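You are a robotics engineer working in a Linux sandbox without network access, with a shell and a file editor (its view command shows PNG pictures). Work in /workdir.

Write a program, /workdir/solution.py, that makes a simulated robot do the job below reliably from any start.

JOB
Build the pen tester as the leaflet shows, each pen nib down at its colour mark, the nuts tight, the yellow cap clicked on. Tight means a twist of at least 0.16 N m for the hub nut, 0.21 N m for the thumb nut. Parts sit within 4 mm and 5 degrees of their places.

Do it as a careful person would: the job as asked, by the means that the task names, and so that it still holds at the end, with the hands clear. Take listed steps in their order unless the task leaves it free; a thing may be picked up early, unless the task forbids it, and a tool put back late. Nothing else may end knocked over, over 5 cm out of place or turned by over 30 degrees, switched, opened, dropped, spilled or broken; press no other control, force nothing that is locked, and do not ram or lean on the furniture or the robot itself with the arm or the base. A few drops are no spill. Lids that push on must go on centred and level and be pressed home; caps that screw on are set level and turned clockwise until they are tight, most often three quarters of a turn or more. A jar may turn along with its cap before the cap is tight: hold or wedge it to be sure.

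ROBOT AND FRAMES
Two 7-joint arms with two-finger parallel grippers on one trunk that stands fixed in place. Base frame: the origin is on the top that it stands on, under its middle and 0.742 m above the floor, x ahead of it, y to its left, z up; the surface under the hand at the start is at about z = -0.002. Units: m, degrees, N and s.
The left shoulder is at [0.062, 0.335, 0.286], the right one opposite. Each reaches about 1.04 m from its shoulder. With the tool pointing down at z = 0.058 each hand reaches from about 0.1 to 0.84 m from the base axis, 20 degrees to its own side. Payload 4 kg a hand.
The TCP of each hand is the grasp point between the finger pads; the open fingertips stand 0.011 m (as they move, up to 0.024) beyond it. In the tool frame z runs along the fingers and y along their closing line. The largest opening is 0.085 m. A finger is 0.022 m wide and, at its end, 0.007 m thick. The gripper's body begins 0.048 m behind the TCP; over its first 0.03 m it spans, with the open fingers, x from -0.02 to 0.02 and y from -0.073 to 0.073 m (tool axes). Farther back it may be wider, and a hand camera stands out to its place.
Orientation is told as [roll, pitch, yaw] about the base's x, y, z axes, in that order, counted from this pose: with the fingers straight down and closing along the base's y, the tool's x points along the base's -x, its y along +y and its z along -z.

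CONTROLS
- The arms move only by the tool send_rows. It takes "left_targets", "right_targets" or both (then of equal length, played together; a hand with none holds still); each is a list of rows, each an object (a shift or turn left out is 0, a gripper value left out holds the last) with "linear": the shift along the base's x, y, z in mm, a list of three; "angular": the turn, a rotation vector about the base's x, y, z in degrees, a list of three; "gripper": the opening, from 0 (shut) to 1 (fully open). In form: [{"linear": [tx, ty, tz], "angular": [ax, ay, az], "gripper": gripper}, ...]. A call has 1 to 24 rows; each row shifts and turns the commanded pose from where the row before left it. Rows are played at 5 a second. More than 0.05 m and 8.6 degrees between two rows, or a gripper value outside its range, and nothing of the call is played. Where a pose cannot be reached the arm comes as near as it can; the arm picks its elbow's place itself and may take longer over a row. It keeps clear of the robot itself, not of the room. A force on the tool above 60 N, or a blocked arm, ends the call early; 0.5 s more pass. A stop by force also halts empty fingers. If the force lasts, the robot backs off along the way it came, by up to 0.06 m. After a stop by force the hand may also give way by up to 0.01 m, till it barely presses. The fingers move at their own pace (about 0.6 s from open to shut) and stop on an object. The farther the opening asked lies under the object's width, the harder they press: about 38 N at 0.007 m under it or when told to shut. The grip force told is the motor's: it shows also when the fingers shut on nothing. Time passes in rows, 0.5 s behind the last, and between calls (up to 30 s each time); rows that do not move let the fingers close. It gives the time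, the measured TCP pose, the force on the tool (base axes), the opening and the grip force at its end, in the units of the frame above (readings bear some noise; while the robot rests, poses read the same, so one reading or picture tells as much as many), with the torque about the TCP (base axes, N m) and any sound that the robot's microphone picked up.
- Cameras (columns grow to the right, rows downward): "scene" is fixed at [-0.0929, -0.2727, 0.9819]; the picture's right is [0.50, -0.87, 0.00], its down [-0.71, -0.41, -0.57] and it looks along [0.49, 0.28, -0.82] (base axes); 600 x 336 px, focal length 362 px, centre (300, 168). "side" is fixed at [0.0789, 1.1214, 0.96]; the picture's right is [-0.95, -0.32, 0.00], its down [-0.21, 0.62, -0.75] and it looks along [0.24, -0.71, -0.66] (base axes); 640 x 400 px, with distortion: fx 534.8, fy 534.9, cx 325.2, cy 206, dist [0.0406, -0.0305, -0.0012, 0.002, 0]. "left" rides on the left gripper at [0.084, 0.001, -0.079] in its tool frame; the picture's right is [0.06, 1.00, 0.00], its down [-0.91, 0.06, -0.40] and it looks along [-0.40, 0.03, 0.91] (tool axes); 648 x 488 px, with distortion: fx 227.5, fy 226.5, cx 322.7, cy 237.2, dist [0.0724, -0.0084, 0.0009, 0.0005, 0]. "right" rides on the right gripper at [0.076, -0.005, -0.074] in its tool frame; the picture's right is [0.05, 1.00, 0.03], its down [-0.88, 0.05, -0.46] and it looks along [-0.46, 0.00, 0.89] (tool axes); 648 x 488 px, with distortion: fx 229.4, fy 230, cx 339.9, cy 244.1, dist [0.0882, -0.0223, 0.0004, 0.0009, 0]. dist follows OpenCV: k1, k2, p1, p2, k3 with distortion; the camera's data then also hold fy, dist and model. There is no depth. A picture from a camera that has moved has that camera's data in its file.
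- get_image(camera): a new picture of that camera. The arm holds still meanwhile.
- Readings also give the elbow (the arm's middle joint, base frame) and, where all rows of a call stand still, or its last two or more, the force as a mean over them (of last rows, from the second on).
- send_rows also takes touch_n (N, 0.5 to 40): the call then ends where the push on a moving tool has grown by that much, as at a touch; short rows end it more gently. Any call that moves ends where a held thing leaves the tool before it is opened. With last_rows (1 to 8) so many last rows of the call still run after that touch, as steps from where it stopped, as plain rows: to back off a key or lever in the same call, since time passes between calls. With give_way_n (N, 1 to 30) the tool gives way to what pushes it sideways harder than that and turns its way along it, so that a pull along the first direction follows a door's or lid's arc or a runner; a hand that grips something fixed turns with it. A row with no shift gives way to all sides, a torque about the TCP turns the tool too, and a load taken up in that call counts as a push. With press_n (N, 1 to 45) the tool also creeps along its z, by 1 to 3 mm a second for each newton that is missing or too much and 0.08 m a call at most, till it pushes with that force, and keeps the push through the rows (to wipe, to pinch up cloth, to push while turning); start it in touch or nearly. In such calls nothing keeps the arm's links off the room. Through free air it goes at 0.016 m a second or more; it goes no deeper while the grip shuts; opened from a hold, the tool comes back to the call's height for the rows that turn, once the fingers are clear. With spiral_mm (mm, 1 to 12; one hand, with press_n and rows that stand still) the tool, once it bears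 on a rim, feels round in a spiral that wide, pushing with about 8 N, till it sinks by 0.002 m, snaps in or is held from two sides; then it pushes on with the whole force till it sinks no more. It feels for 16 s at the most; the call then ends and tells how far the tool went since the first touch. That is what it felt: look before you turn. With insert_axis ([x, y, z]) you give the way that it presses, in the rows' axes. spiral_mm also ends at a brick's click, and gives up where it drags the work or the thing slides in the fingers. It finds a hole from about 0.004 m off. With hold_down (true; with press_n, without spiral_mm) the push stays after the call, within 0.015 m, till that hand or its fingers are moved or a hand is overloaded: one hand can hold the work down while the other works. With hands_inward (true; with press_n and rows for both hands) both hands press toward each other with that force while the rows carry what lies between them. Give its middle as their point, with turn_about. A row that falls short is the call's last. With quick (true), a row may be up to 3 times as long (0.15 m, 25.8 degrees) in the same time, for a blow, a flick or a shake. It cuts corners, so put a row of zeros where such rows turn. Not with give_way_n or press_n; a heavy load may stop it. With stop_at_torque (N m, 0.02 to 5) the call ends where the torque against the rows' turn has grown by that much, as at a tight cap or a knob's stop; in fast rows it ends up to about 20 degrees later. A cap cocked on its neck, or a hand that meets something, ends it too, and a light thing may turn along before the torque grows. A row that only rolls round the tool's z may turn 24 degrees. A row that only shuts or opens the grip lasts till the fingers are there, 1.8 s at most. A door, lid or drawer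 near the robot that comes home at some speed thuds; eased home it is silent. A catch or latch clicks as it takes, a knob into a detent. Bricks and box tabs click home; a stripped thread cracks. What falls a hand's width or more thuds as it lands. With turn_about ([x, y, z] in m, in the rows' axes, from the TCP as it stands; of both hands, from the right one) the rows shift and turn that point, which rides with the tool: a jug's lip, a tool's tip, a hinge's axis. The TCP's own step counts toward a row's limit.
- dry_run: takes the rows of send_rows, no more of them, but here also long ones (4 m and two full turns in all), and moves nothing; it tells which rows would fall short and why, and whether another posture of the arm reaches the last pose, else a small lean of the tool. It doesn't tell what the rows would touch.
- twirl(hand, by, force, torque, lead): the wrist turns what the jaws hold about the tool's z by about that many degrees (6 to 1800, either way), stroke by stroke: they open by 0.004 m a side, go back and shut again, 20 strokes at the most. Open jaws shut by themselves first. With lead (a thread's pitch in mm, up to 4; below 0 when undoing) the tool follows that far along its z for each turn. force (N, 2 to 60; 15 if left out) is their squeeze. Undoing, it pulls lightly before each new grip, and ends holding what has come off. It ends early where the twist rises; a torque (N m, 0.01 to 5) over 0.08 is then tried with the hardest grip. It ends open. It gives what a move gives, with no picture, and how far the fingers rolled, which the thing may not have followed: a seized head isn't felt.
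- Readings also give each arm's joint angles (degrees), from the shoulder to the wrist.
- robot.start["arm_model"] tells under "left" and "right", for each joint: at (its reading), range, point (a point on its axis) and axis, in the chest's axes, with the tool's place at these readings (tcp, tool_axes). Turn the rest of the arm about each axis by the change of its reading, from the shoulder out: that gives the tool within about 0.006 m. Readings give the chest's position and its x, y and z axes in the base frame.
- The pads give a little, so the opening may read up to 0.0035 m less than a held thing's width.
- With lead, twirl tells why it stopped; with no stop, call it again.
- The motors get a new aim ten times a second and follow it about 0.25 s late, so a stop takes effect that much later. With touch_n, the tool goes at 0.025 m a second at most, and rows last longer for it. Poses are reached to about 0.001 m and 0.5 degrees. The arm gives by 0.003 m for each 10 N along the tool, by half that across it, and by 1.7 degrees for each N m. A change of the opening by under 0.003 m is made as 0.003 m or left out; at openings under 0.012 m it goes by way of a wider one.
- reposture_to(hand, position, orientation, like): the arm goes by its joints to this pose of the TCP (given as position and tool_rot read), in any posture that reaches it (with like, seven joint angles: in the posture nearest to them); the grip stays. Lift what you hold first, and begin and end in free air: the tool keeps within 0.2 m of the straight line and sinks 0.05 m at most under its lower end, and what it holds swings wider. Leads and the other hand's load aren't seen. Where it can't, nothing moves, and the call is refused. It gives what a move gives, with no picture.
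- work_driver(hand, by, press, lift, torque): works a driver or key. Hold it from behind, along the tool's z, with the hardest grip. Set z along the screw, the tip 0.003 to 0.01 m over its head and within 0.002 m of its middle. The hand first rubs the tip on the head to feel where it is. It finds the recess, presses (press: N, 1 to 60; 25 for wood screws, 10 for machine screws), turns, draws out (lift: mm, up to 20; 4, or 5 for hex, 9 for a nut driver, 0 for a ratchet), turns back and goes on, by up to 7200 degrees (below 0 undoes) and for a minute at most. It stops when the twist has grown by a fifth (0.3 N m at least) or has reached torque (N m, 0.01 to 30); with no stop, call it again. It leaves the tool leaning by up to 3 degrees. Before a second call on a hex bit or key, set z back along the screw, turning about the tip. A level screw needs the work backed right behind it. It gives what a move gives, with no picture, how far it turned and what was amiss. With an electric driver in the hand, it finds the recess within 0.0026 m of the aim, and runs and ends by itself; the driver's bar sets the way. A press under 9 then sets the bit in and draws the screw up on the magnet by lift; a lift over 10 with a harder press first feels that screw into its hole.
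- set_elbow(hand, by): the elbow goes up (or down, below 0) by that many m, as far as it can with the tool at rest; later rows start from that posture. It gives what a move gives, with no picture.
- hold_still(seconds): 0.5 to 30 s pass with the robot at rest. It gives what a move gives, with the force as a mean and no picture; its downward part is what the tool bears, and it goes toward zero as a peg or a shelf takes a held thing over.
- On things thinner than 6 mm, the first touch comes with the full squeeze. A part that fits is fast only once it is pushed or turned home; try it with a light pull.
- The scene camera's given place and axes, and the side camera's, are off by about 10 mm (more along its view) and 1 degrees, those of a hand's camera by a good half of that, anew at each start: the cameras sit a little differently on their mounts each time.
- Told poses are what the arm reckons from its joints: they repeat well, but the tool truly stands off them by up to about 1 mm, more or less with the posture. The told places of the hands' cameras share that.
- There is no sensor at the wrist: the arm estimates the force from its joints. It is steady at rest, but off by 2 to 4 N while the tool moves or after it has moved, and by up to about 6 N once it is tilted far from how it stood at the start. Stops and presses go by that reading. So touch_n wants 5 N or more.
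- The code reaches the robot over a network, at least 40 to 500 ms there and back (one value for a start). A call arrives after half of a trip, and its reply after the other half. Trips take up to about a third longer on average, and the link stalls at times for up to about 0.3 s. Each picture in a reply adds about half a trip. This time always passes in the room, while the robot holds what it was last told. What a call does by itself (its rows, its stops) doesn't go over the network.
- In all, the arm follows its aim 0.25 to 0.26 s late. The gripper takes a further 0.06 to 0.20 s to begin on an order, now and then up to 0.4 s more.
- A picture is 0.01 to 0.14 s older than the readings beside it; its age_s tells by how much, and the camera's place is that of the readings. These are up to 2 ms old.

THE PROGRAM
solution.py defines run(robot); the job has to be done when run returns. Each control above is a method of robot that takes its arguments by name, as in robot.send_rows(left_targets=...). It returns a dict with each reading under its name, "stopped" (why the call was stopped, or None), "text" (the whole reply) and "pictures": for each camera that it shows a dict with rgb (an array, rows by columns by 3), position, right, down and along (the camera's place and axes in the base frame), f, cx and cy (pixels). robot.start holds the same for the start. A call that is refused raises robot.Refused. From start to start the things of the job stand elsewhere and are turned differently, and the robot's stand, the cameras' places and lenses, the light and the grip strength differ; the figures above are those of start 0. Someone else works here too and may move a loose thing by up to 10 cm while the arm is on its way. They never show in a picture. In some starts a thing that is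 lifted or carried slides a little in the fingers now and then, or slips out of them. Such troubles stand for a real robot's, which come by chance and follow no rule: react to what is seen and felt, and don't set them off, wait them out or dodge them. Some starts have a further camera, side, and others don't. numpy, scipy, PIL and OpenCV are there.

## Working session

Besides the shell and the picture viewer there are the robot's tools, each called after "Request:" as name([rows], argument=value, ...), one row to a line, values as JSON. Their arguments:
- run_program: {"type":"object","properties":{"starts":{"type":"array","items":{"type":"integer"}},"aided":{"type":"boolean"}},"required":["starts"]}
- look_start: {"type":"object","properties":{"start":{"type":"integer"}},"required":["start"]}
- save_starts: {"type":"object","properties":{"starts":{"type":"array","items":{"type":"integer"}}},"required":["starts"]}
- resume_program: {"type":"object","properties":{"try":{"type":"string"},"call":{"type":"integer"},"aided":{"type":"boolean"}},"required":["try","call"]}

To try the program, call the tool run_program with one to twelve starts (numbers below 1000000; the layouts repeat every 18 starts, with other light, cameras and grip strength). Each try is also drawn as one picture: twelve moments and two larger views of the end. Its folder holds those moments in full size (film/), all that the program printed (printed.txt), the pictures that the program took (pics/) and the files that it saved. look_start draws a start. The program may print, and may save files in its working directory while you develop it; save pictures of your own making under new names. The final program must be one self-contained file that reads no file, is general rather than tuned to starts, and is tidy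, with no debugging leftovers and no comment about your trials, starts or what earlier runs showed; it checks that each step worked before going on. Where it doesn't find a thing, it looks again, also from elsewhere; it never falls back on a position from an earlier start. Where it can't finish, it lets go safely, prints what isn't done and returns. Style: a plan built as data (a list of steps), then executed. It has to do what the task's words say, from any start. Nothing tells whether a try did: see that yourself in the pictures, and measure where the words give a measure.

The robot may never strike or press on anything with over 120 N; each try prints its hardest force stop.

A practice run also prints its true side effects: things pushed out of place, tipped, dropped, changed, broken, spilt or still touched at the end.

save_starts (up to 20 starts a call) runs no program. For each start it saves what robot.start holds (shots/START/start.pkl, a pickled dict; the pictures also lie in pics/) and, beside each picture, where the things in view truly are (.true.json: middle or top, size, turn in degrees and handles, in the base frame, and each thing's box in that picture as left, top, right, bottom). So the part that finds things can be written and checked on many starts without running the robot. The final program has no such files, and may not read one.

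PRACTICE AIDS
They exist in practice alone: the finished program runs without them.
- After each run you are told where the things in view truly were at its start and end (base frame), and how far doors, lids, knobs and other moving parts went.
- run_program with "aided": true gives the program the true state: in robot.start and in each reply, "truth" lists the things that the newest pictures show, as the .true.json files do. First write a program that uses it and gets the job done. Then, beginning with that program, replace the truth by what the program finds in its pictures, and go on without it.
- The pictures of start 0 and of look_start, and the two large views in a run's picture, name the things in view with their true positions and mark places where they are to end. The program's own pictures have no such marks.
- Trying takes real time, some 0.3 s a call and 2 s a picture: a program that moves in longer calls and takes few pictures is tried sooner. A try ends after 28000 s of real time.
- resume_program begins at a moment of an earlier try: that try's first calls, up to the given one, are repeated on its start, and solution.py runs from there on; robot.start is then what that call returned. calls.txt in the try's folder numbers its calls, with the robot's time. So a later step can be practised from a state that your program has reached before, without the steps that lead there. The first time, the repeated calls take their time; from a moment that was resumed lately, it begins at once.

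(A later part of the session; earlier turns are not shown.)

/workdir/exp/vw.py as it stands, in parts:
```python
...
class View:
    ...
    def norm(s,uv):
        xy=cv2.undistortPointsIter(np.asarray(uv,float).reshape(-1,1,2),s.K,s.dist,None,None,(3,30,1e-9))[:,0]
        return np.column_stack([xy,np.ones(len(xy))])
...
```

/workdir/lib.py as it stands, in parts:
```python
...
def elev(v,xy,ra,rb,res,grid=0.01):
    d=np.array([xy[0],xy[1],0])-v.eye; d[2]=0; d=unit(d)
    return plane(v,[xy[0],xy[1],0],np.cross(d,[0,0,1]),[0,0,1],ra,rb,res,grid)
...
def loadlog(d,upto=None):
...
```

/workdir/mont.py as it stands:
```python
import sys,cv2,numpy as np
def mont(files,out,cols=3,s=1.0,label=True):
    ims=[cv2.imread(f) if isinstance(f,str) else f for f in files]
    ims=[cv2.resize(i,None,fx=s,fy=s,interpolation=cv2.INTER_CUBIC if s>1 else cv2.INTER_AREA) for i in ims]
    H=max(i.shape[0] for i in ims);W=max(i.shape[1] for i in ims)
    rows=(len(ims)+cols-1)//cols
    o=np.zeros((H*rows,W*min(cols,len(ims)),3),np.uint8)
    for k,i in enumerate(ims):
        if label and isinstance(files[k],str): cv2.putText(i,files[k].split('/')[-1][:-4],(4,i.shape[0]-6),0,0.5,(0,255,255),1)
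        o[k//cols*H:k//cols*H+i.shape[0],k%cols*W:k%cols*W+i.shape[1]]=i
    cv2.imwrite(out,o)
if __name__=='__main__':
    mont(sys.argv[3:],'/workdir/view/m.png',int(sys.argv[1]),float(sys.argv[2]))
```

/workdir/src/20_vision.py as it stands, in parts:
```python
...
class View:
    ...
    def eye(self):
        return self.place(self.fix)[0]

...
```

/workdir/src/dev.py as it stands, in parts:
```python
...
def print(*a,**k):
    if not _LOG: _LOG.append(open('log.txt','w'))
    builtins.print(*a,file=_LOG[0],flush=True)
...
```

View /workdir/view/m.png

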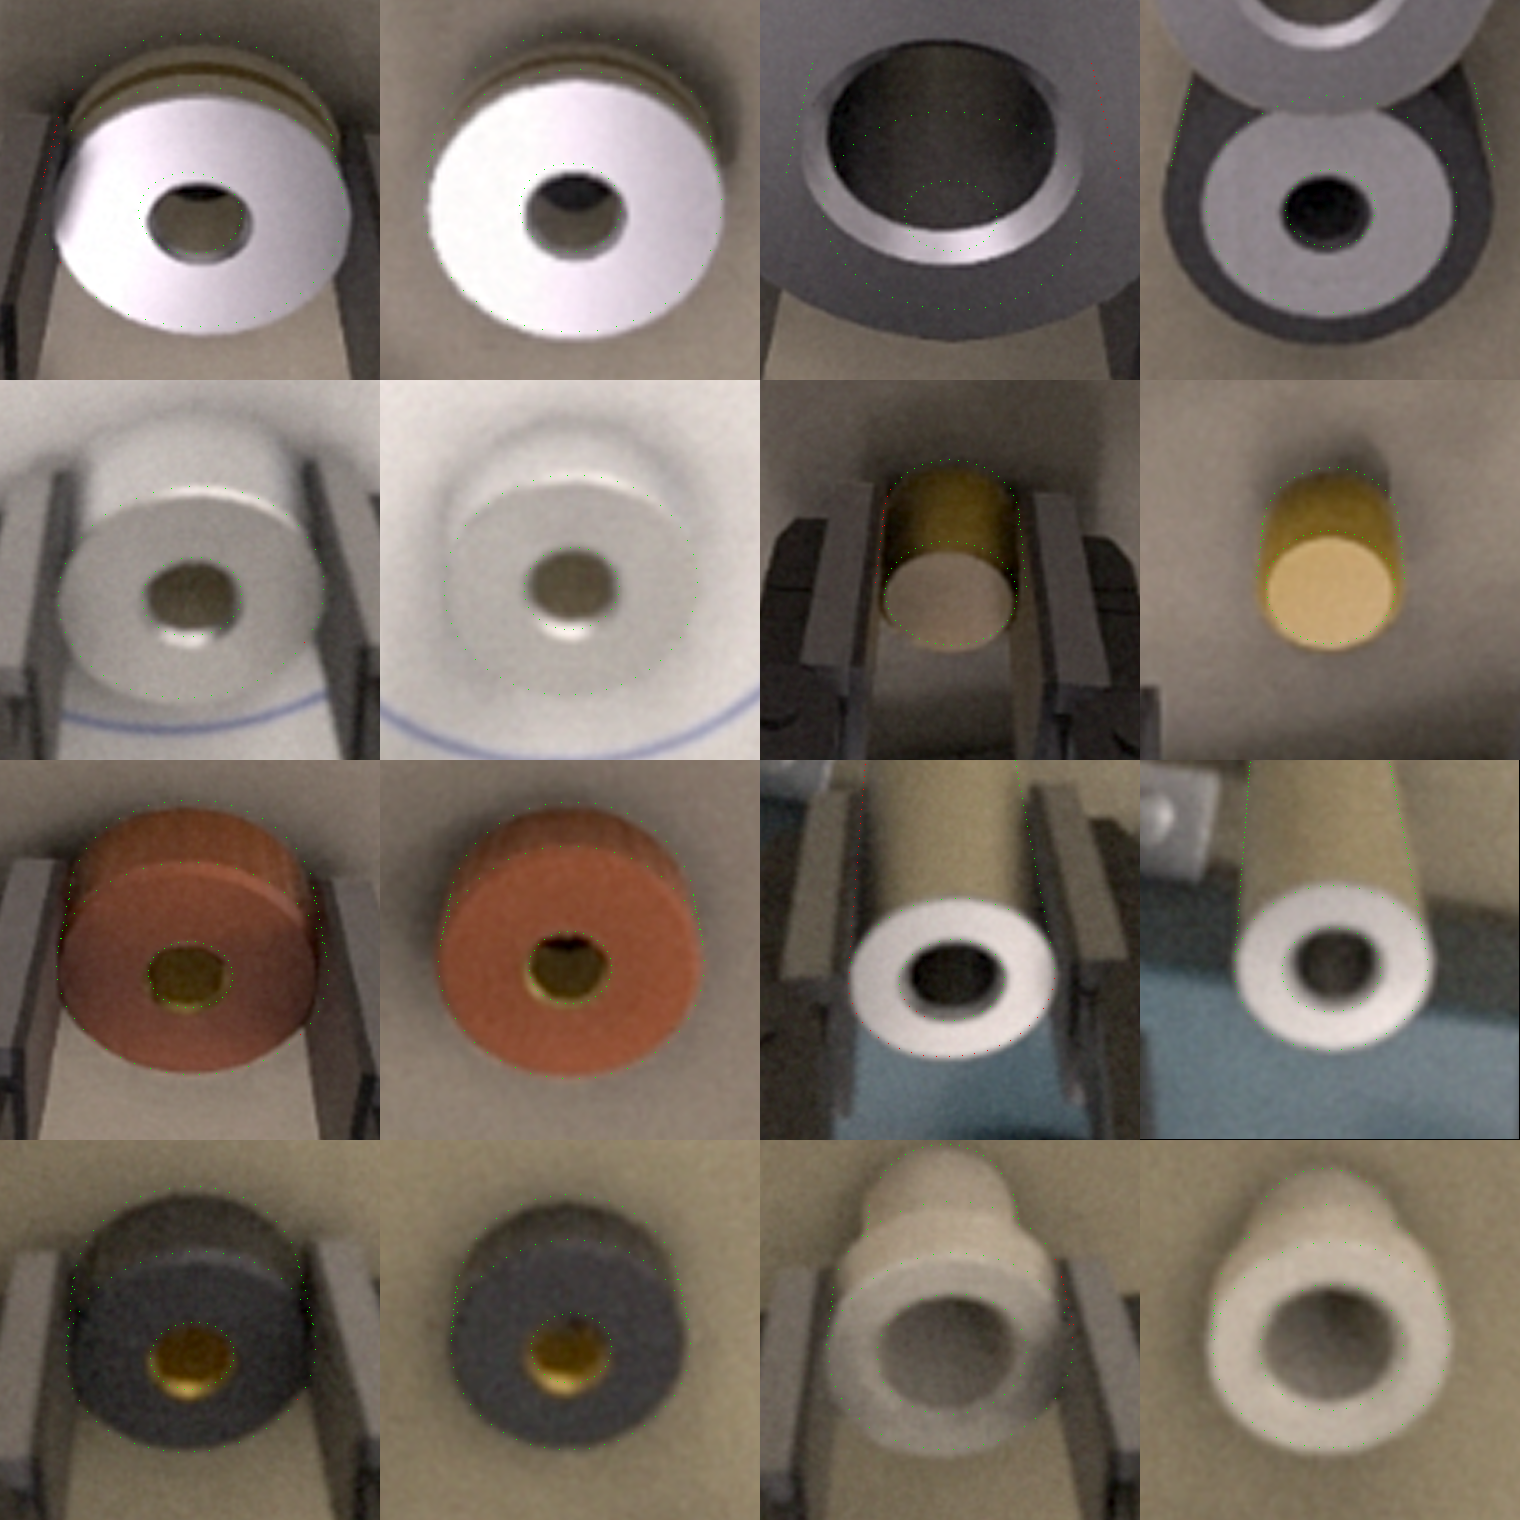

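```bash
cd /workdir && sed -n '1,45p' runs/010_start3/log.txt | cut -c1-260; grep -n "" runs/008_start3/log.txt | sed -n '/===== cap/,/===== pillar/p' | cut -c1-250 | head -50
```

```text
===== thumb nut call 0
plan 24.307445015360837 left [ 0.2727 -0.1495  0.0233  0.      0.    ] [ 0.3215  0.1216  0.1556 27.58    0.    ]
  #1 t432.1 r 24 [ 211.  -618.    62.1]   -> [0.5385, -0.3623, 0.2605] [-0.1, 0.0, -173.5] F[0.1, 0.1, -0.6] M-0.03 w0.0581 g0.0 q[9, 26, 20, 83, -9, 73, 18] 
  #2 t437.7 r 24 [-404.5 -266.3   64.7]   -> [0.1338, -0.6277, 0.3253] [-0.1, 0.3, 102.2] F[0.2, 0.0, -0.3] M0.03 w0.0581 g0.1 q[-27, -2, 49, 104, 1, 76, -3] 
  #3 t439.1 r 3 [-33.7   8.1   5.4]   -> [0.1, -0.6193, 0.3305] [0.0, 0.3, 95.3] F[0.8, -0.5, -0.3] M0.15 w0.0581 g0.1 q[-29, -6, 50, 106, 4, 78, -7] 
  #4 t442.4 r reposture_to    -> [0.0999, -0.6197, 0.3301] [0.0, 0.3, 94.8] F[-0.4, 0.0, 0.8] M-0.01 w0.0581 g0.1 q[-74, -2, 8, 105, 0, 78, -3] 
  #5 t443.6 l 1 [0 0 0] [48.3]  -> [0.1005, 0.6199, 0.3302] [-0.2, 0.0, -95.0] F[-0.1, -1.7, 0.3] M0.06 w0.0488 g0.1 q[-69, -2, 13, 104, 1, 78, -4] 
  #6 t449.9 l 24 [ 384.9 -313.1 -147.8]   -> [0.4851, 0.3072, 0.1825] [0.0, 0.1, 112.8] F[-0.4, 0.9, 0.5] M-0.03 w0.0488 g0.1 q[-18, 27, -30, 101, 16, 57, 50] 
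  #7 t454.3 l 18 [-212.7 -456.3 -109.2]   -> [0.2716, -0.1488, 0.0737] [-0.1, -0.2, 0.0] F[2.1, -1.3, 0.4] M-0.04 w0.0488 g0.0 q[40, 54, -48, 87, 44, 59, 80] 
  #8 t457.4 l reposture_to    -> [0.2731, -0.1492, 0.0738] [0.2, 0.1, 0.0] F[0.8, -0.6, -2.3] M0.0 w0.0488 g0.1 q[64, 44, -3, 88, 2, 49, 112] 
  #9 pic left
pre [-0.269  -0.8523  0.0041] [-0.     -0.     -0.0002] 0.3662385940551758
  #10 t459.4 l 4 [ -0.3  -0.9 -50. ]   -> [0.2716, -0.1499, 0.0231] [0.3, 0.1, 0.0] F[0.7, -0.6, 1.1] M-0.02 w0.0488 g0.1 q[64, 48, -3, 89, 3, 43, 111] 
  #11 t460.6 l 1 [0 0 0] [0.0]  -> [0.2717, -0.1498, 0.0234] [0.2, 0.1, 0.0] F[0.8, -0.3, 0.9] M-0.02 w0.0323 g43.1 q[64, 48, -3, 89, 3, 43, 111] 
  #12 pic left
gripped tool [ 0.3067  0.3324 -0.4519] [-1.7923 -0.8416 -0.0061] 0.32
width 0.0323 0.03228
  #13 t462.3 l 2 [ 0.  0. 30.]   -> [0.2727, -0.15, 0.0533] [0.1, 0.0, 0.0] F[3.2, -0.1, -1.5] M-0.04 w0.0323 g42.8 q[64, 46, -4, 89, 4, 46, 111] 
  #14 t466.3 l 16 [ 48.5 271.7 131.4]   -> [0.3211, 0.1217, 0.1846] [0.1, -0.3, 27.5] F[1.9, -2.1, -0.1] M0.11 w0.0323 g42.7 q[41, 13, 3, 117, 0, 50, 114] 
  #15 pic left
hover tool [-1.6428  0.1119  0.8504] [-0.3062  2.9306  0.0074] 0.36
err [ 0.2969  0.479  28.8635]
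  #16 t468.9 l 7 [  0.   0. -33.]  {'touch_n': 8} -> [0.3211, 0.1211, 0.1618] [0.1, -0.3, 27.5] F[1.0, -0.9, 2.4] M0.02 w0.0323 g42.8 q[42, 15, 5, 120, -1, 45, 115] ["stopped in row 7 (left hand): the force on the tool changed by as much as was asked; the comm
ABOVE [ 0.2969 -0.121   6.0635]
  #17 t470.1 l 1 [0 0 0] [40.3]  -> [0.3211, 0.1211, 0.1617] [0.0, 0.2, 27.5] F[0.9, -0.6, 1.5] M0.03 w0.0413 g0.0 q[42, 15, 4, 120, -2, 46, 116] 
  #18 t475.7 l 24 [0. 0. 0.]   -> [0.321, 0.122, 0.162] [-0.2, 0.2, -98.5] F[0.3, -0.6, -0.6] M0.03 w0.0413 g0.1 q[81, 20, 54, 120, -22, 50, -95] 
  #19 t476.9 l 1 [0 0 0] [29.3]  -> [0.3213, 0.1216, 0.1621] [-0.2, 0.3, -98.5] F[0.6, -0.6, -0.6] M-0.03 w0.032 g16.5 q[81, 21, 54, 120, -22, 50, -95] 
  #20 t482.3 l 24 [ 0.   0.  -0.8]  {'stop_at_torque': 0.2} -> [0.3216, 0.121, 0.1616] [-0.1, 0.6, 139.8] F[2.1, -2.9, -0.1] M0.05 w0.032 g16.5 q[59, 15, 25, 120, -9, 45, 12] ['stopped in row 14 (left hand): the torque grew by the amount asked; the commanded p
  #21 t483.5 l 1 [0 0 0] [40.3]  -> [0.3216, 0.121, 0.1616] [-0.1, 0.6, 139.7] F[1.6, -2.2, -0.3] M0.05 w0.0413 g0.1 q[59, 15, 25, 120, -9, 45, 12] 
  #22 t485.1 l 4 [0. 0. 0.]   -> [0.3214, 0.1207, 0.1618] [0.0, 0.6, -180.0] F[0.6, -1.2, 0.0] M0.06 w0.0413 g0.0 q[65, 16, 33, 121, -12, 46, -26] 
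  #23 t486.4 l 1 [0 0 0] [0.0]  -> [0.3215, 0.1212, 0.1619] [-0.1, 0.6, 179.9] F[0.7, 0.5, 1.0] M0.05 w0.032 g42.9 q[65, 16, 33, 121, -11, 46, -26] 
  #24 t492.8 l 24 [0. 0. 0.]  {'stop_at_torque': 0.35} -> [0.3214, 0.1212, 0.1618] [-0.1, 0.6, 156.0] F[0.9, -0.2, -1.2] M0.09 w0.032 g42.8 q[62, 16, 28, 121, -10, 46, -3] 
  #25 t498.4 l 24 [0. 0. 0.]  {'stop_at_torque': 0.35} -> [0.3214, 0.1211, 0.1618] [-0.1, 0.6, 131.8] F[2.4, -0.9, -0.8] M-0.09 w0.032 g43.0 q[57, 15, 22, 120, -8, 45, 19] 
  #26 t504.8 l 24 [0. 0. 0.]  {'stop_at_torque': 0.5} -> [0.3213, 0.1211, 0.1617] [-0.1, 0.6, 107.9] F[1.5, -1.2, -0.5] M0.11 w0.032 g42.4 q[52, 15, 16, 120, -6, 45, 41] 
  #27 t510.4 l 24 [0. 0. 0.]  {'stop_at_torque': 0.7} -> [0.3212, 0.1211, 0.1616] [-0.1, 0.6, 84.0] F[1.1, -0.9, 0.0] M0.11 w0.032 g43.1 q[49, 15, 14, 120, -6, 45, 64] 
ABOVE [-0.2338  0.093   5.8522]
  #28 pic left
  #29 t512.0 l 1 [0 0 0] [42.3]  -> [0.3212, 0.1211, 0.1615] [-0.1, 0.6, 84.0] F[1.1, -0.9, -0.2] M0.09 w0.0419 g0.0 q[49, 15, 14, 120, -6, 45, 64] 
  #30 t513.6 l 4 [ 0.  0. 60.]   -> [0.3214, 0.1209, 0.2216] [-0.1, 0.6, 84.0] F[-0.3, -0.5, -2.1] M-0.05 w0.0419 g0.1 q[50, 9, 13, 114, -3, 57, 61] 
  #31 pic left
placed [0.0425 0.0183 3.8697] [0.3851 0.1444 0.    ] 0.37203097343444824
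===== bush call 31
plan 24.23065045527631 left [ 0.306  -0.228   0.0442  0.      0.    ] [ 0.3245  0.1926  0.154  37.58    0.    ]
  #32 t515.2 l 1 [0 0 0] [48.3]  -> [0.3215, 0.1209, 0.2217] [-0.1, 0.6, 84.0] F[-0.5, -0.6, -1.9] M-0.06 w0.0479 g0.1 q[50, 9, 13, 114, -3, 57, 61] 
  #33 t519.0 l 15 [ -15.6 -349.  -127.4]   -> [0.3059, -0.2288, 0.0942] [0.0, -0.1, 0.0] F[1.3, 0.7, -0.2] M-0.04 w0.0479 g0.1 q[62, 52, -8, 65, 7, 63, 109] 
104:===== cap call 51
105:plan 24.35841704105172 right [  0.4765   0.1916   0.0247 160.       0.    ] [  0.2482   0.1665   0.0919 177.58     0.    ]
106:  #52 t123.3 l 19 [-227.2  364.6  190.7]   -> [0.0991, 0.6209, 0.3294] [0.2, -0.2, -95.1] F[2.1, -1.6, -0.9] M-0.08 w0.0449 g0.0 q[-36, -4, 44, 105, 3, 78, -5] 
107:  #53 t126.2 l reposture_to    -> [0.1, 0.62, 0.3298] [-0.2, 0.1, -95.2] F[0.4, -1.8, 0.1] M0.07 w0.0449 g0.1 q[-76, -2, 5, 104, 0, 78, -3] 
108:  #54 t127.5 r 1 [0 0 0] [35.4]  -> [0.1001, -0.62, 0.33] [0.0, 0.2, 94.9] F[0.1, -0.1, -0.4] M0.02 w0.036 g0.0 q[-76, -2, 6, 105, 0, 78, -3] 
109:  #55 t133.4 r 24 [ 147.2  524.4 -255.4]   -> [0.247, -0.0954, 0.0741] [-0.1, 0.3, 159.9] F[1.1, -0.1, 0.6] M0.0 w0.036 g0.1 q[30, 27, -29, 131, 29, 28, -102] 
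110:  #56 t136.6 r 12 [229.3 287.2   0. ]   -> [0.4762, 0.1914, 0.0747] [-0.1, 0.3, 159.8] F[0.5, -0.1, -0.5] M-0.14 w0.036 g0.0 q[42, 64, -28, 47, 26, 73, -83] 
111:  #57 t138.9 r reposture_to    -> [0.4762, 0.1913, 0.0748] [0.2, 0.0, 160.2] F[0.9, 0.2, 0.0] M-0.11 w0.036 g0.0 q[51, 62, 0, 47, 0, 72, -71] 
112:  #58 pic right
113:pre [-0.941   0.4572 -0.0045] [-0.     -0.      0.0002] 0.9464685122172037
114:  #59 t140.9 r 4 [ -0.9   0.5 -50. ]   -> [0.4756, 0.1919, 0.0246] [0.0, 0.1, 160.2] F[0.4, 0.1, 1.0] M-0.02 w0.036 g0.0 q[51, 65, 0, 50, 0, 65, -71] 
115:  #60 t142.3 r 1 [0 0 0] [0.0]  -> [0.4757, 0.1919, 0.0245] [0.0, 0.1, 160.1] F[0.9, 0.4, 0.8] M-0.12 w0.0191 g43.2 q[51, 65, 0, 50, 0, 65, -71] 
116:  #61 pic right
117:gripped tool [-1.9421 -0.0788  1.77  ] [0.4494 0.736  0.0007] 0.77
118:width 0.0191 0.019368
119:  #62 t143.8 r 2 [ 0.  0. 30.]   -> [0.4755, 0.1914, 0.0548] [0.0, 0.0, 160.1] F[1.1, 0.2, -0.4] M-0.06 w0.0191 g42.6 q[51, 63, 0, 49, 0, 69, -71] 
120:  #63 t149.5 r 24 [-227.1  -25.6   61.3]   -> [0.2489, 0.1669, 0.116] [-0.3, -0.2, 177.5] F[1.9, 0.7, -0.9] M0.02 w0.0191 g42.9 q[66, 41, -6, 84, 4, 55, -75] 
121:  #64 pic right
122:hover tool [-1.8516  0.4303  1.9425] [ 0.2632  1.2912 -0.0064] 0.85
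123:err [ 0.4118  0.467  24.2468]
124:  #65 t151.9 r 6 [  0.    0.  -28.1]  {'touch_n': 8} -> [0.2478, 0.1668, 0.0985] [-0.2, -0.2, 177.5] F[0.3, -0.3, 0.1] M-0.01 w0.0191 g42.5 q[66, 42, -5, 85, 4, 52, -75] ["stopped in row 6 (right hand): the force on the tool changed by as much as
125:ABOVE [-0.6891  0.3473  6.7467]
126:  #66 t153.7 r 5 [0 0 0]  {'press_n': 15} -> [0.2474, 0.1668, 0.0909] [-0.1, 0.0, 177.8] F[-3.2, -5.7, 14.1] M0.2 w0.0191 g42.6 q[66, 43, -5, 86, 4, 52, -75] ['heard: snap']
127:ABOVE [-1.0507  0.3248 -0.8541] ['stopped', 'text', 't', 'left_position', 'left_tool_rot', 'left_wrist_force', 'left_mean force', 'left_moment', 'left_grip_width', 'left_finger_force', 'left_joint angles', 'left_elbow', 'right_position', 'right_t
128:  #67 t155.5 r 5 [0 0 0]  {'press_n': 30} -> [0.2482, 0.1668, 0.086] [-0.1, 0.0, 177.9] F[-2.4, -8.6, 25.2] M0.17 w0.0191 g42.6 q[66, 43, -5, 86, 4, 51, -75] 
129:ABOVE [-0.2508  0.3245 -5.7541] ['stopped', 'text', 't', 'left_position', 'left_tool_rot', 'left_wrist_force', 'left_mean force', 'left_moment', 'left_grip_width', 'left_finger_force', 'left_joint angles', 'left_elbow', 'right_position', 'right_t
130:  #68 t157.2 r 5 [0 0 0]  {'press_n': 45} -> [0.2482, 0.1668, 0.086] [-0.1, 0.0, 177.9] F[-4.6, -15.4, 44.8] M0.18 w0.0191 g42.8 q[66, 43, -5, 86, 4, 51, -75] 
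131:ABOVE [-0.2508  0.3245 -5.7541] ['stopped', 'text', 't', 'left_position', 'left_tool_rot', 'left_wrist_force', 'left_mean force', 'left_moment', 'left_grip_width', 'left_finger_force', 'left_joint angles', 'left_elbow', 'right_position', 'right_t
132:  #69 pic right
133:  #70 t159.3 r 1 [0 0 0] [29.4]  -> [0.2483, 0.1665, 0.0859] [-0.1, 0.0, 177.9] F[0.3, 0.3, 0.6] M0.03 w0.03 g0.1 q[66, 43, -5, 86, 4, 51, -75] 
134:  #71 t160.9 r 4 [ 0.  0. 60.]   -> [0.2481, 0.1666, 0.1205] [0.1, 0.0, 177.4] F[1.1, -0.9, -0.7] M-0.05 w0.03 g0.0 q[66, 40, -5, 84, 4, 56, -75] 
135:  #72 pic right
136:placed [-0.0327  0.0963  0.5819] [-0.1007 -0.2764  0.0002] 0.6033093134562174
137:===== hub nut call 72
138:plan 24.27165792428891 right [ 0.4255 -0.2571  0.023  60.      0.    ] [  0.3272   0.256    0.1005 117.58     0.    ]
139:  #73 t162.5 r 1 [0 0 0] [50.9]  -> [0.2482, 0.1667, 0.1202] [0.2, 0.0, 177.4] F[1.0, -0.8, -0.7] M-0.05 w0.0508 g0.0 q[66, 40, -5, 84, 4, 56, -75] 
140:  #74 t168.1 r 24 [ 129.9 -433.2   35. ]   -> [0.3784, -0.2669, 0.1547] [0.1, -0.2, 60.3] F[0.2, 0.7, 0.1] M0.08 w0.0508 g0.1 q[34, 16, 28, 122, -11, 44, -118] 
141:  #75 t169.9 r 5 [ 47.5   9.5 -82.5]   -> [0.4259, -0.2572, 0.0726] [0.1, -0.2, 60.4] F[0.9, -0.5, -0.1] M0.11 w0.0508 g0.0 q[27, 31, 22, 119, -21, 33, -110] 
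142:  #76 t171.8 r reposture_to    -> [0.4253, -0.2573, 0.0731] [-0.1, 0.3, 59.8] F[0.5, 0.3, -0.8] M-0.07 w0.0508 g0.1 q[13, 30, 2, 119, -1, 32, -130] 
143:  #77 pic right
144:pre [ 0.3352 -0.2712 -0.0013] [-0. -0.  0.] 0.5548760890960693
145:  #78 t174.1 r 4 [  0.3  -0.3 -50. ]   -> [0.4257, -0.2581, 0.0231] [0.0, -0.1, 59.8] F[0.6, 0.5, -0.1] M0.02 w0.0508 g0.0 q[12, 37, 2, 121, -2, 22, -129] 
146:  #79 t175.4 r 1 [0 0 0] [0.0]  -> [0.4256, -0.2579, 0.0232] [0.0, -0.1, 59.9] F[0.6, 0.4, 0.3] M0.01 w0.034 g42.8 q[12, 37, 2, 121, -2, 22, -129] 
147:  #80 pic right
148:gripped tool [-0.6804 -0.1416  0.5364] [ 0.0919 -0.5665 -0.0002] 0.43
149:width 0.034 0.0348624
150:  #81 t177.0 r 2 [ 0.  0. 30.]   -> [0.4257, -0.2575, 0.0533] [0.0, -0.1, 59.9] F[0.2, -1.0, -0.6] M-0.07 w0.034 g42.6 q[13, 32, 2, 120, -3, 28, -128] 
151:  #82 t182.7 r 24 [-98.4 512.9 110.6]   -> [0.3277, 0.2555, 0.1628] [0.0, 0.2, 117.4] F[0.4, -0.2, -0.7] M-0.02 w0.034 g42.7 q[61, 54, -12, 48, 10, 78, -133] 
152:  #83 t183.8 r 1 [  0.   0. -35.]   -> [0.3276, 0.2557, 0.1289] [0.0, -0.1, 117.4] F[0.9, 0.3, -0.6] M0.14 w0.034 g42.9 q[61, 55, -11, 52, 9, 73, -133] 
153:  #84 pic right
```

```bash
cd /workdir && cut -c1-230 runs/009_start3/log.txt | head -60; sed -n '/===== pen call 75/,/===== pen call 91/p' runs/010_start3/log.txt | cut -c1-250
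```

```text
[  0.3272   0.2553   0.1069 117.4     -0.1   ] [  61.2   56.3  -10.6   53.8    9.3   70.5 -132.9]
  #1 t187.8 r 1 [0 0 0] [43.0]  -> [0.3272, 0.2553, 0.1068] [0.0, 0.0, 117.4] F[0.1, -1.2, 1.0] M-0.04 w0.0436 g0.0 q[61, 56, -11, 54, 9, 70, -133] 
  #2 pic right
  #3 t193.6 r 23 [0. 0. 0.]   -> [0.328, 0.2555, 0.1067] [0.0, 0.0, -12.2] F[0.0, -0.2, 0.1] M0.03 w0.0436 g0.0 q[48, 65, -54, 53, 48, 80, 80] 
back -12.2 [0.328  0.2555 0.1067] [ 0.  -0.2  0.1] [0.12 0.01 0.03] 0.0436 [ 48.  65. -54.  53.  48.  80.  80.] None None 193.6
  #4 t195.5 r 1 [0 0 0] [0.0]  -> [0.3277, 0.2559, 0.1071] [0.0, 0.0, -12.3] F[-0.8, -0.4, 0.6] M0.11 w0.034 g42.6 q[48, 65, -54, 52, 48, 80, 80] 
  #5 t201.1 r 24 [ 0.   0.  -0.8]  {'stop_at_torque': 0.25} -> [0.3268, 0.2567, 0.1063] [-0.1, -0.1, 107.5] F[-0.7, 2.2, -0.8] M0.04 w0.034 g42.5 q[62, 56, -8, 54, 8, 70, -142] 
fwd 107.5 [0.3268 0.2567 0.1063] [-0.7  2.2 -0.8] [0.04 0.18 0.04] 0.034 [  62.   56.   -8.   54.    8.   70. -142.] None None 201.1
  #6 t202.6 r 1 [0 0 0] [43.0]  -> [0.3276, 0.2556, 0.1072] [-0.1, -0.1, 107.4] F[0.0, -0.1, -0.4] M0.06 w0.0429 g0.1 q[62, 56, -8, 54, 8, 70, -142] 
  #7 pic right
  #8 t208.6 r 24 [0. 0. 0.]   -> [0.3271, 0.2554, 0.1066] [0.1, 0.0, -12.3] F[0.6, 0.0, 0.4] M0.13 w0.0429 g0.0 q[47, 65, -54, 53, 49, 80, 79] 
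back -12.3 [0.3271 0.2554 0.1066] [0.6 0.  0.4] [ 0.04 -0.03  0.13] 0.0429 [ 47.  65. -54.  53.  49.  80.  79.] None None 208.6
  #9 t210.5 r 1 [0 0 0] [0.0]  -> [0.3274, 0.2557, 0.1069] [0.1, 0.0, -12.5] F[0.5, 0.2, 0.3] M0.0 w0.034 g42.5 q[47, 65, -54, 53, 49, 80, 79] 
  #10 t216.0 r 24 [ 0.   0.  -0.8]  {'stop_at_torque': 0.25} -> [0.3268, 0.2562, 0.1059] [0.1, -0.1, 107.5] F[0.0, 1.2, 0.6] M0.14 w0.0337 g41.9 q[62, 56, -9, 54, 8, 70, -142] 
fwd 107.5 [0.3268 0.2562 0.1059] [0.  1.2 0.6] [0.36 0.11 0.14] 0.0337 [  62.   56.   -9.   54.    8.   70. -142.] None None 216.0
  #11 t217.2 r 1 [0 0 0] [43.0]  -> [0.3277, 0.2557, 0.1072] [0.1, -0.1, 107.5] F[1.5, -0.6, -0.8] M0.02 w0.0436 g0.1 q[62, 56, -9, 54, 8, 71, -142] 
  #12 pic right
  #13 t223.2 r 24 [0. 0. 0.]   -> [0.3271, 0.2551, 0.1065] [0.0, -0.1, -12.2] F[1.6, -0.9, -1.0] M0.05 w0.0436 g0.1 q[48, 65, -54, 53, 48, 80, 80] 
back -12.2 [0.3271 0.2551 0.1065] [ 1.6 -0.9 -1. ] [0.36 0.21 0.05] 0.0436 [ 48.  65. -54.  53.  48.  80.  80.] None None 223.2
  #14 t224.6 r 1 [0 0 0] [0.0]  -> [0.3273, 0.2556, 0.1068] [0.1, -0.1, -12.3] F[2.2, 1.3, -0.6] M0.11 w0.0337 g43.0 q[48, 65, -54, 53, 48, 80, 79] 
  #15 t230.2 r 24 [ 0.   0.  -0.8]  {'stop_at_torque': 0.25} -> [0.3269, 0.2564, 0.1059] [-0.1, 0.0, 107.3] F[-0.2, 2.0, -0.2] M-0.04 w0.0337 g42.6 q[62, 56, -8, 54, 7, 70, -142] 
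fwd 107.3 [0.3269 0.2564 0.1059] [-0.2  2.  -0.2] [ 0.01  0.1  -0.04] 0.0337 [  62.   56.   -8.   54.    7.   70. -142.] None None 230.2
  #16 t231.3 r 1 [0 0 0] [43.0]  -> [0.3277, 0.2557, 0.1071] [-0.1, -0.1, 107.8] F[0.3, -1.1, -0.4] M-0.03 w0.0436 g0.0 q[62, 56, -8, 54, 7, 70, -141] 
  #17 pic right
  #18 t237.3 r 24 [0. 0. 0.]   -> [0.3277, 0.2553, 0.1066] [-0.1, 0.2, -12.3] F[0.7, -2.6, 0.1] M0.01 w0.0436 g0.0 q[48, 65, -54, 52, 48, 80, 80] 
back -12.3 [0.3277 0.2553 0.1066] [ 0.7 -2.6  0.1] [0.41 0.02 0.01] 0.0436 [ 48.  65. -54.  52.  48.  80.  80.] None None 237.3
  #19 t239.2 r 1 [0 0 0] [0.0]  -> [0.3276, 0.2558, 0.1071] [0.0, 0.1, -12.4] F[1.2, -2.2, 0.2] M0.03 w0.0337 g42.4 q[48, 65, -54, 53, 48, 80, 80] 
  #20 t244.8 r 24 [ 0.   0.  -0.8]  {'stop_at_torque': 0.25} -> [0.3269, 0.2565, 0.1061] [0.0, -0.1, 107.4] F[-1.4, 2.7, 0.3] M0.06 w0.0337 g42.8 q[62, 56, -9, 54, 8, 70, -142] 
fwd 107.4 [0.3269 0.2565 0.1061] [-1.4  2.7  0.3] [ 0.06 -0.11  0.06] 0.0337 [  62.   56.   -9.   54.    8.   70. -142.] None None 244.8
  #21 t246.0 r 1 [0 0 0] [43.0]  -> [0.3278, 0.2558, 0.1073] [0.0, -0.1, 107.8] F[0.6, -0.5, -0.5] M0.11 w0.0436 g0.1 q[62, 56, -9, 54, 8, 70, -142] 
  #22 pic right
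  #23 t251.9 r 24 [0. 0. 0.]   -> [0.3275, 0.2552, 0.1069] [0.2, 0.1, -12.2] F[1.2, 0.8, 0.3] M0.12 w0.0436 g0.1 q[47, 65, -54, 53, 48, 80, 79] 
back -12.2 [0.3275 0.2552 0.1069] [1.2 0.8 0.3] [-0.13  0.18  0.12] 0.0436 [ 47.  65. -54.  53.  48.  80.  79.] None None 251.9
  #24 t253.6 r 1 [0 0 0] [0.0]  -> [0.3278, 0.2556, 0.107] [0.3, 0.1, -12.4] F[1.5, 2.1, -0.3] M0.17 w0.0337 g43.3 q[47, 65, -54, 53, 48, 80, 79] 
  #25 t259.2 r 24 [ 0.   0.  -0.8]  {'stop_at_torque': 0.25} -> [0.3267, 0.2565, 0.1061] [-0.1, -0.2, 107.3] F[0.2, 3.6, -0.7] M0.08 w0.0337 g43.3 q[62, 56, -10, 54, 9, 70, -143] 
fwd 107.3 [0.3267 0.2565 0.1061] [ 0.2  3.6 -0.7] [0.21 0.04 0.08] 0.0337 [  62.   56.  -10.   54.    9.   70. -143.] None None 259.2
  #26 t260.4 r 1 [0 0 0] [43.0]  -> [0.3277, 0.2555, 0.1075] [0.2, 0.0, 107.6] F[0.5, -0.1, -1.2] M-0.01 w0.0432 g0.1 q[61, 56, -10, 53, 9, 71, -142] 
  #27 pic right
  #28 t266.4 r 24 [0. 0. 0.]   -> [0.3273, 0.2553, 0.1069] [0.1, 0.1, -12.3] F[1.3, 0.7, -0.1] M0.05 w0.0432 g0.0 q[47, 66, -55, 53, 49, 80, 79] 
back -12.3 [0.3273 0.2553 0.1069] [ 1.3  0.7 -0.1] [-0.03  0.16  0.05] 0.0432 [ 47.  66. -55.  53.  49.  80.  79.] None None 266.4
  #29 t268.3 r 1 [0 0 0] [0.0]  -> [0.3274, 0.2557, 0.1068] [0.2, 0.1, -12.5] F[1.6, 2.4, -0.1] M0.03 w0.0333 g42.9 q[47, 66, -55, 53, 49, 80, 79] 
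  #30 t273.8 r 24 [ 0.   0.  -0.8]  {'stop_at_torque': 0.25} -> [0.3267, 0.2561, 0.1062] [-0.1, -0.2, 107.5] F[-2.1, 0.8, -0.8] M0.04 w0.0333 g42.9 q[62, 56, -8, 54, 7, 70, -142] 
fwd 107.5 [0.3267 0.2561 0.1062] [-2.1  0.8 -0.8] [ 0.22 -0.13  0.04] 0.0333 [  62.   56.   -8.   54.    7.   70. -142.] None None 273.8
  #31 t275.0 r 1 [0 0 0] [43.0]  -> [0.3273, 0.2553, 0.1075] [0.1, 0.1, 107.7] F[-0.5, -0.1, -0.2] M-0.08 w0.0432 g0.0 q[62, 56, -8, 54, 7, 71, -142] 
  #32 pic right
  #33 t281.0 r 24 [0. 0. 0.]   -> [0.3271, 0.2551, 0.1067] [0.2, -0.1, -12.3] F[-0.2, -0.4, 0.3] M0.03 w0.0432 g0.1 q[47, 66, -55, 53, 49, 80, 79] 
back -12.3 [0.3271 0.2551 0.1067] [-0.2 -0.4  0.3] [ 0.11 -0.06  0.03] 0.0432 [ 47.  66. -55.  53.  49.  80.  79.] None None 281.0
  #34 t282.7 r 1 [0 0 0] [0.0]  -> [0.3275, 0.2557, 0.1073] [0.0, 0.1, -12.5] F[0.1, -2.4, 0.1] M-0.03 w0.0333 g43.0 q[47, 66, -55, 52, 49, 80, 79] 
  #35 t290.5 r 24 [ 0.   0.  -0.8]  {'stop_at_torque': 0.25} -> [0.3268, 0.2566, 0.1062] [-0.1, -0.1, 107.5] F[-0.9, 2.3, 0.0] M0.04 w0.0333 g42.6 q[62, 56, -10, 54, 9, 70, -143] 
fwd 107.5 [0.3268 0.2566 0.1062] [-0.9  2.3  0. ] [ 0.16 -0.04  0.04] 0.0333 [  62.   56.  -10.   54.    9.   70. -143.] None None 290.5
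  #36 t291.6 r 1 [0 0 0] [43.0]  -> [0.3277, 0.2554, 0.1069] [-0.1, -0.1, 107.4] F[1.3, 0.1, -0.3] M0.03 w0.0432 g0.0 q[61, 56, -10, 54, 9, 70, -143] 
  #37 pic right
  #38 t297.6 r 24 [0. 0. 0.]   -> [0.3274, 0.2552, 0.1069] [0.1, -0.1, -12.2] F[-0.4, -0.9, -0.1] M-0.01 w0.0432 g0.0 q[47, 65, -54, 53, 49, 80, 79] 
back -12.2 [0.3274 0.2552 0.1069] [-0.4 -0.9 -0.1] [ 0.23 -0.11 -0.01] 0.0432 [ 47.  65. -54.  53.  49.  80.  79.] None None 297.6
  #39 t299.5 r 1 [0 0 0] [0.0]  -> [0.3275, 0.2559, 0.1072] [0.2, -0.1, -12.4] F[0.8, 1.2, -0.4] M0.01 w0.0333 g42.6 q[47, 65, -54, 53, 49, 80, 79] 
  #40 t303.0 r 24 [ 0.   0.  -0.8]  {'stop_at_torque': 0.25} -> [0.3266, 0.2557, 0.1066] [0.0, 0.1, -132.7] F[-1.3, -0.5, -1.3] M-0.3 w0.0333 g42.9 q[53, 60, -33, 53, 30, 74, -33] ['stopped in row 13 (right hand): the torque grew 
fwd -132.7 [0.3266 0.2557 0.1066] [-1.3 -0.5 -1.3] [ 0.35 -0.08 -0.3 ] 0.0333 [ 53.  60. -33.  53.  30.  74. -33.] None stopped in row 13 (right hand): the torque grew by the amount asked; the commanded pose is now the measured on
  #41 pic right
  #42 t304.6 r 2 [0. 0. 0.]   -> [0.3266, 0.2557, 0.1066] [0.0, 0.1, -134.5] F[0.3, 0.8, -0.8] M0.25 w0.0333 g43.2 q[53, 60, -33, 53, 29, 74, -35] 
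fine -134.5 [0.3266 0.2557 0.1066] [ 0.3  0.8 -0.8] [-0.01 -0.01  0.25] 0.0333 [ 53.  60. -33.  53.  29.  74. -35.] None None 304.6
===== pen call 75
plan 24.289420626803757 left [  0.4615   0.629    0.1462 110.       0.    ] [ 0.3245  0.1926  0.199  47.58    0.    ]
  #76 t598.1 l 1 [0 0 0] [32.8]  -> [0.331, 0.3395, 0.2097] [0.0, -0.1, -52.5] F[1.0, -1.2, -2.5] M-0.09 w0.0327 g0.1 q[-20, 3, -18, 124, 1, 54, -126] 
  #77 t603.7 l 24 [121.6 204.3 -10.7]   -> [0.4525, 0.5443, 0.1992] [0.0, -0.1, 155.8] F[0.2, -1.3, -0.7] M-0.13 w0.0327 g0.0 q[-54, 30, -38, 95, 20, 62, 34] 
  #78 t606.1 l 8 [ 9.  85.1 -3.2]   -> [0.4619, 0.629, 0.1966] [0.0, 0.0, 109.9] F[1.7, -1.3, 0.1] M-0.08 w0.0327 g0.0 q[-64, 40, -48, 84, 30, 70, 82] 
  #79 t609.1 l reposture_to    -> [0.4616, 0.6289, 0.1962] [0.3, 0.0, 109.8] F[-0.1, -1.8, -1.3] M0.04 w0.0327 g0.2 q[-37, 32, -1, 85, 1, 64, 106] 
  #80 pic left
pre [-0.2349  0.3606 -0.0026] [-0.     -0.      0.0001] 0.3632671038309733
  #81 t611.2 l 4 [ -0.2   0.4 -50.1]   -> [0.4618, 0.6291, 0.1455] [0.4, 0.0, 109.8] F[0.7, -1.2, 0.7] M0.23 w0.0327 g0.0 q[-38, 35, -1, 89, 1, 56, 106] 
  #82 t612.5 l 1 [0 0 0] [0.0]  -> [0.4612, 0.6287, 0.1455] [0.2, -0.2, 109.8] F[0.7, -1.0, -0.3] M0.08 w0.0168 g43.0 q[-37, 35, -1, 89, 1, 56, 106] 
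  #83 pic left
gripped tool [-1.0225  0.1166 -0.4289] [ 0.1779 -0.2457 -0.0015] 0.64
width 0.0168 0.0167856
  #84 t614.9 l 6 [ 0.  0. 75.]   -> [0.4613, 0.6293, 0.2214] [-0.1, -0.3, 109.8] F[0.9, 0.4, -1.9] M-0.07 w0.0168 g42.9 q[-38, 30, -2, 83, 1, 67, 106] 
  #85 t620.5 l 24 [-137.2 -437.3   80.5]   -> [0.3245, 0.1916, 0.3015] [0.1, 0.0, 47.5] F[-0.4, -0.8, -1.6] M-0.05 w0.0168 g43.0 q[-10, 1, -37, 107, 1, 72, 105] 
  #86 t621.5 l 1 [0. 0. 0.]   -> [0.3246, 0.1924, 0.3016] [0.0, 0.0, 47.6] F[-0.5, -0.6, -0.9] M-0.06 w0.0168 g42.7 q[-10, 1, -37, 107, 1, 72, 105] 
  #87 pic left
hover tool [0.3727 0.0375 0.4971] [-0.0067 -0.141  -0.0001] 0.33
err [  0.4947   0.2809 103.2042]
  #88 t627.1 l 22 [   0.     0.  -107.2]  {'touch_n': 8} -> [0.3245, 0.1919, 0.1955] [0.1, 0.0, 47.5] F[0.7, -0.8, 3.9] M0.08 w0.0168 g42.7 q[-5, 10, -37, 121, 8, 51, 96] 
ABOVE [ 0.4009 -0.2247 -2.8958]
  #89 t628.3 l 1 [0 0 0] [26.8]  -> [0.324, 0.1917, 0.1942] [0.1, 0.0, 47.5] F[0.6, -1.0, 0.5] M0.12 w0.0264 g0.1 q[-5, 10, -37, 121, 8, 51, 96] 
  #90 t630.1 l 5 [ 0.  0. 60.]   -> [0.3246, 0.1923, 0.2546] [0.0, 0.0, 47.6] F[0.5, -1.1, -2.7] M0.05 w0.0264 g0.1 q[-8, 4, -37, 114, 3, 63, 102] 
  #91 pic left
placed [-0.2002  0.1015 -2.3616] [0.1769 0.0614 0.0001] 0.3852498531341553
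===== pen call 91
```

```bash
cd /workdir && grep -v "^  #" runs/009_start3/log.txt | sed -n '17,70p' | awk '{print $1,$2, $0}' | sed -E 's/^([a-z]+ [-0-9.]+) .*\] \[(.*)\] \[(.*)\] (0\.0[0-9]+) .*/\1 | \3 | \4/' | paste - - 
```

```text
fwd -132.7 |  0.35 -0.08 -0.3  | 0.0333	fine -134.5 | -0.01 -0.01  0.25 | 0.0333
fine -137.6 | 0.15 0.02 0.4  | 0.0333	fine -140.7 | 0.17 0.06 0.36 | 0.0333
fine -143.1 |  0.08 -0.08  0.67 | 0.0337	fine -145.5 |  0.19 -0.28  0.8  | 0.0337
fine -149.1 | 0.17 0.13 0.65 | 0.034	fine -152.3 |  0.08 -0.03  0.59 | 0.0343
fine -155.2 |  0.01 -0.03  0.56 | 0.0343	fine -158.5 | 0.13 0.01 0.46 | 0.0343
fine -161.5 | -0.13  0.04  0.39 | 0.0343	fine -164.5 | 0.16 0.07 0.32 | 0.034
fine -167.8 | 0.25 0.07 0.2  | 0.0337	fine -170.4 | 0.15 0.15 0.38 | 0.0333
fine -173.0 | 0.09 0.12 0.55 | 0.0337	fine -175.7 | 0.27 0.12 0.83 | 0.0337
fine -179.0 | 0.18 0.2  0.72 | 0.034	fine 178.0 |  0.02 -0.11  0.58 | 0.0343
fine 175.0 | 0.08 0.   0.63 | 0.0343	fine 171.7 | 0.22 0.06 0.3  | 0.0343
fine 168.3 |  0.17 -0.08  0.31 | 0.0343	fine 165.4 |  0.09 -0.01  0.28 | 0.034
fine 162.1 |  0.03 -0.04  0.09 | 0.0337	fine 159.7 | 0.1  0.04 0.37 | 0.0333
fine 156.9 | -0.06  0.29  0.59 | 0.0337	fine 154.5 | 0.01 0.05 0.76 | 0.0337
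open 152.9 | 0.04 0.14 0.   | 0.0436	
```

```bash
cd /workdir && cat > t.py <<'E'
from lib import *
ims=[]
fix={'left':[0.0014,0.0042,-0.0117,0.0014,0.004,-0.0038],'right':[-0.0049,0.0049,-0.0082,-0.0017,0.0014,0.0016]}
V=loadlog('010_start3')
for v in V: v.fix[:]=fix[v.hand]
D={v.n:v for v in V}
for n in (87,100,113):
    v=D[n]; ims.append(elev(v,v.tcp,(-.025,.025),(v.tcp[2]-.165,v.tcp[2]+.02),.00025))
for n in (97,100,104,113,117):
    ims.append(elev(D[n],(.3245,.1926),(-.025,.025),(.03,.215),.00025))
mont(ims,'view/m.png',8)
E
python3 t.py
```

```text
(no output)
```

View /workdir/view/m.png

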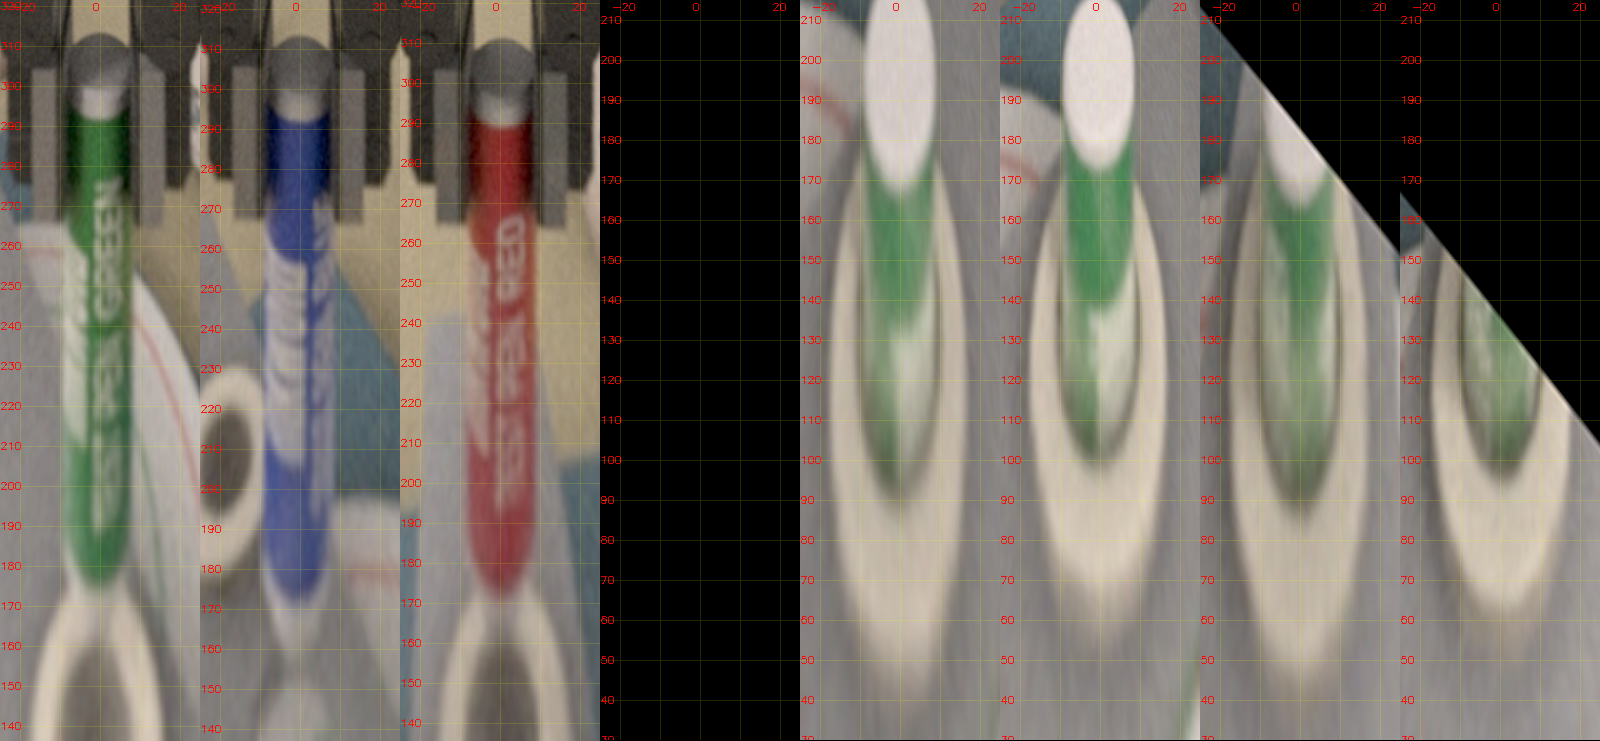

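```bash
cd /workdir && cat > t.py <<'E'
from lib import *
# how far does the tool wander when the joints are interpolated in reposture_to?
def fk(m,q):
    R=np.eye(3);t=np.zeros(3)
    for j,a in zip(m['joints'] if 'joints' in m else m,q):
        r=Rotation.from_rotvec(np.array(j['axis'])*np.radians(a-j['at'])).as_matrix(); p=np.array(j['point'])
        t=R@(p-r@p)+t; R=R@r
    return R@m['tcp']+t,R
out=[]
for d in sorted(glob.glob('runs/0[01][0278]_*/log.pkl')):
    log=pickle.load(open(d,'rb'))
    if log[0][0]!='start' or 'arm_model' not in log[0][2]: continue
    M=log[0][2]['arm_model']; last=log[0][2]
    for n,k,r in log[1:]:
        if n=='reposture_to' and isinstance(r,dict):
            h=k['hand']; a,b=np.array(last[h+'_joint angles']),np.array(r[h+'_joint angles'])
            P=[fk(M[h],a+(b-a)*s) for s in (0,.5,1)]
            out.append((np.abs(a-b).max(),np.linalg.norm(np.subtract(last[h+'_elbow'],r[h+'_elbow'])),*(P[1][0]-(P[0][0]+P[2][0])/2),np.degrees(Rotation.from_matrix(P[1][1]@P[0][1].T).magnitude())))
        if isinstance(r,dict) and 'left_position' in r: last=r
out=np.array(sorted(out)); print(len(out)); print(out[::4].round(3)); print(out[-3:].round(3))
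E
python3 t.py
```

```text
Traceback (most recent call last):
  File "/workdir/t.py", line 17, in <module>
    P=[fk(M[h],a+(b-a)*s) for s in (0,.5,1)]
       ~~^^^^^^^^^^^^^^^^
  File "/workdir/t.py", line 6, in fk
    r=Rotation.from_rotvec(np.array(j['axis'])*np.radians(a-j['at'])).as_matrix(); p=np.array(j['point'])
                                    ~^^^^^^^^
TypeError: string indices must be integers, not 'str'
```

```bash
cd /workdir && python3 -c "
import pickle
s=pickle.load(open('shots/0/start.pkl','rb')); print(str(s['arm_model']['left'])[:500])"; sed -i "s/zip(m\['joints'\] if 'joints' in m else m,q)/zip([v for v in (m['joints'] if 'joints' in m else m).values() if isinstance(v,dict)],q)/" t.py; python3 t.py
```

```text
{'at': [21.75, 22.73, -17.72, 69.38, 6.76, 89.03, 141.67], 'range': [[-175.0, 175.0], [-126.0, 126.0], [-175.0, 175.0], [2.0, 145.0], [-175.0, 175.0], [-117.0, 117.0], [-175.0, 175.0]], 'point': [[0.06, 0.33, -0.1283], [0.062, 0.335, 0.0], [0.1398, 0.3108, 0.1941], [0.2114, 0.2757, 0.3889], [0.371, 0.1416, 0.3855], [0.454, 0.0758, 0.3835], [0.4536, 0.076, 0.216]], 'axis': [[0.0, 0.0, -1.0], [0.3706, 0.9288, 0.0], [0.3588, -0.1432, 0.9224], [0.6137, 0.7808, -0.1176], [0.7846, -0.6197, -0.0197], [
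52
[[18.5    0.054  0.     0.     0.     0.   ]
 [27.3    0.06   0.     0.     0.     0.   ]
 [32.7    0.076  0.     0.     0.     0.   ]
 [34.8    0.076  0.     0.     0.     0.   ]
 [40.2    0.016  0.     0.     0.     0.   ]
 [42.4    0.104  0.     0.     0.     0.   ]
 [43.4    0.101  0.     0.     0.     0.   ]
 [45.9    0.078  0.     0.     0.     0.   ]
 [47.6    0.086  0.     0.     0.     0.   ]
 [52.1    0.036  0.     0.     0.     0.   ]
 [61.1    0.115  0.     0.     0.     0.   ]
 [68.1    0.141  0.     0.     0.     0.   ]
 [80.7    0.228  0.     0.     0.     0.   ]]
[[104.8     0.181   0.      0.      0.      0.   ]
 [106.5     0.084   0.      0.      0.      0.   ]
 [140.2     0.203   0.      0.      0.      0.   ]]
```

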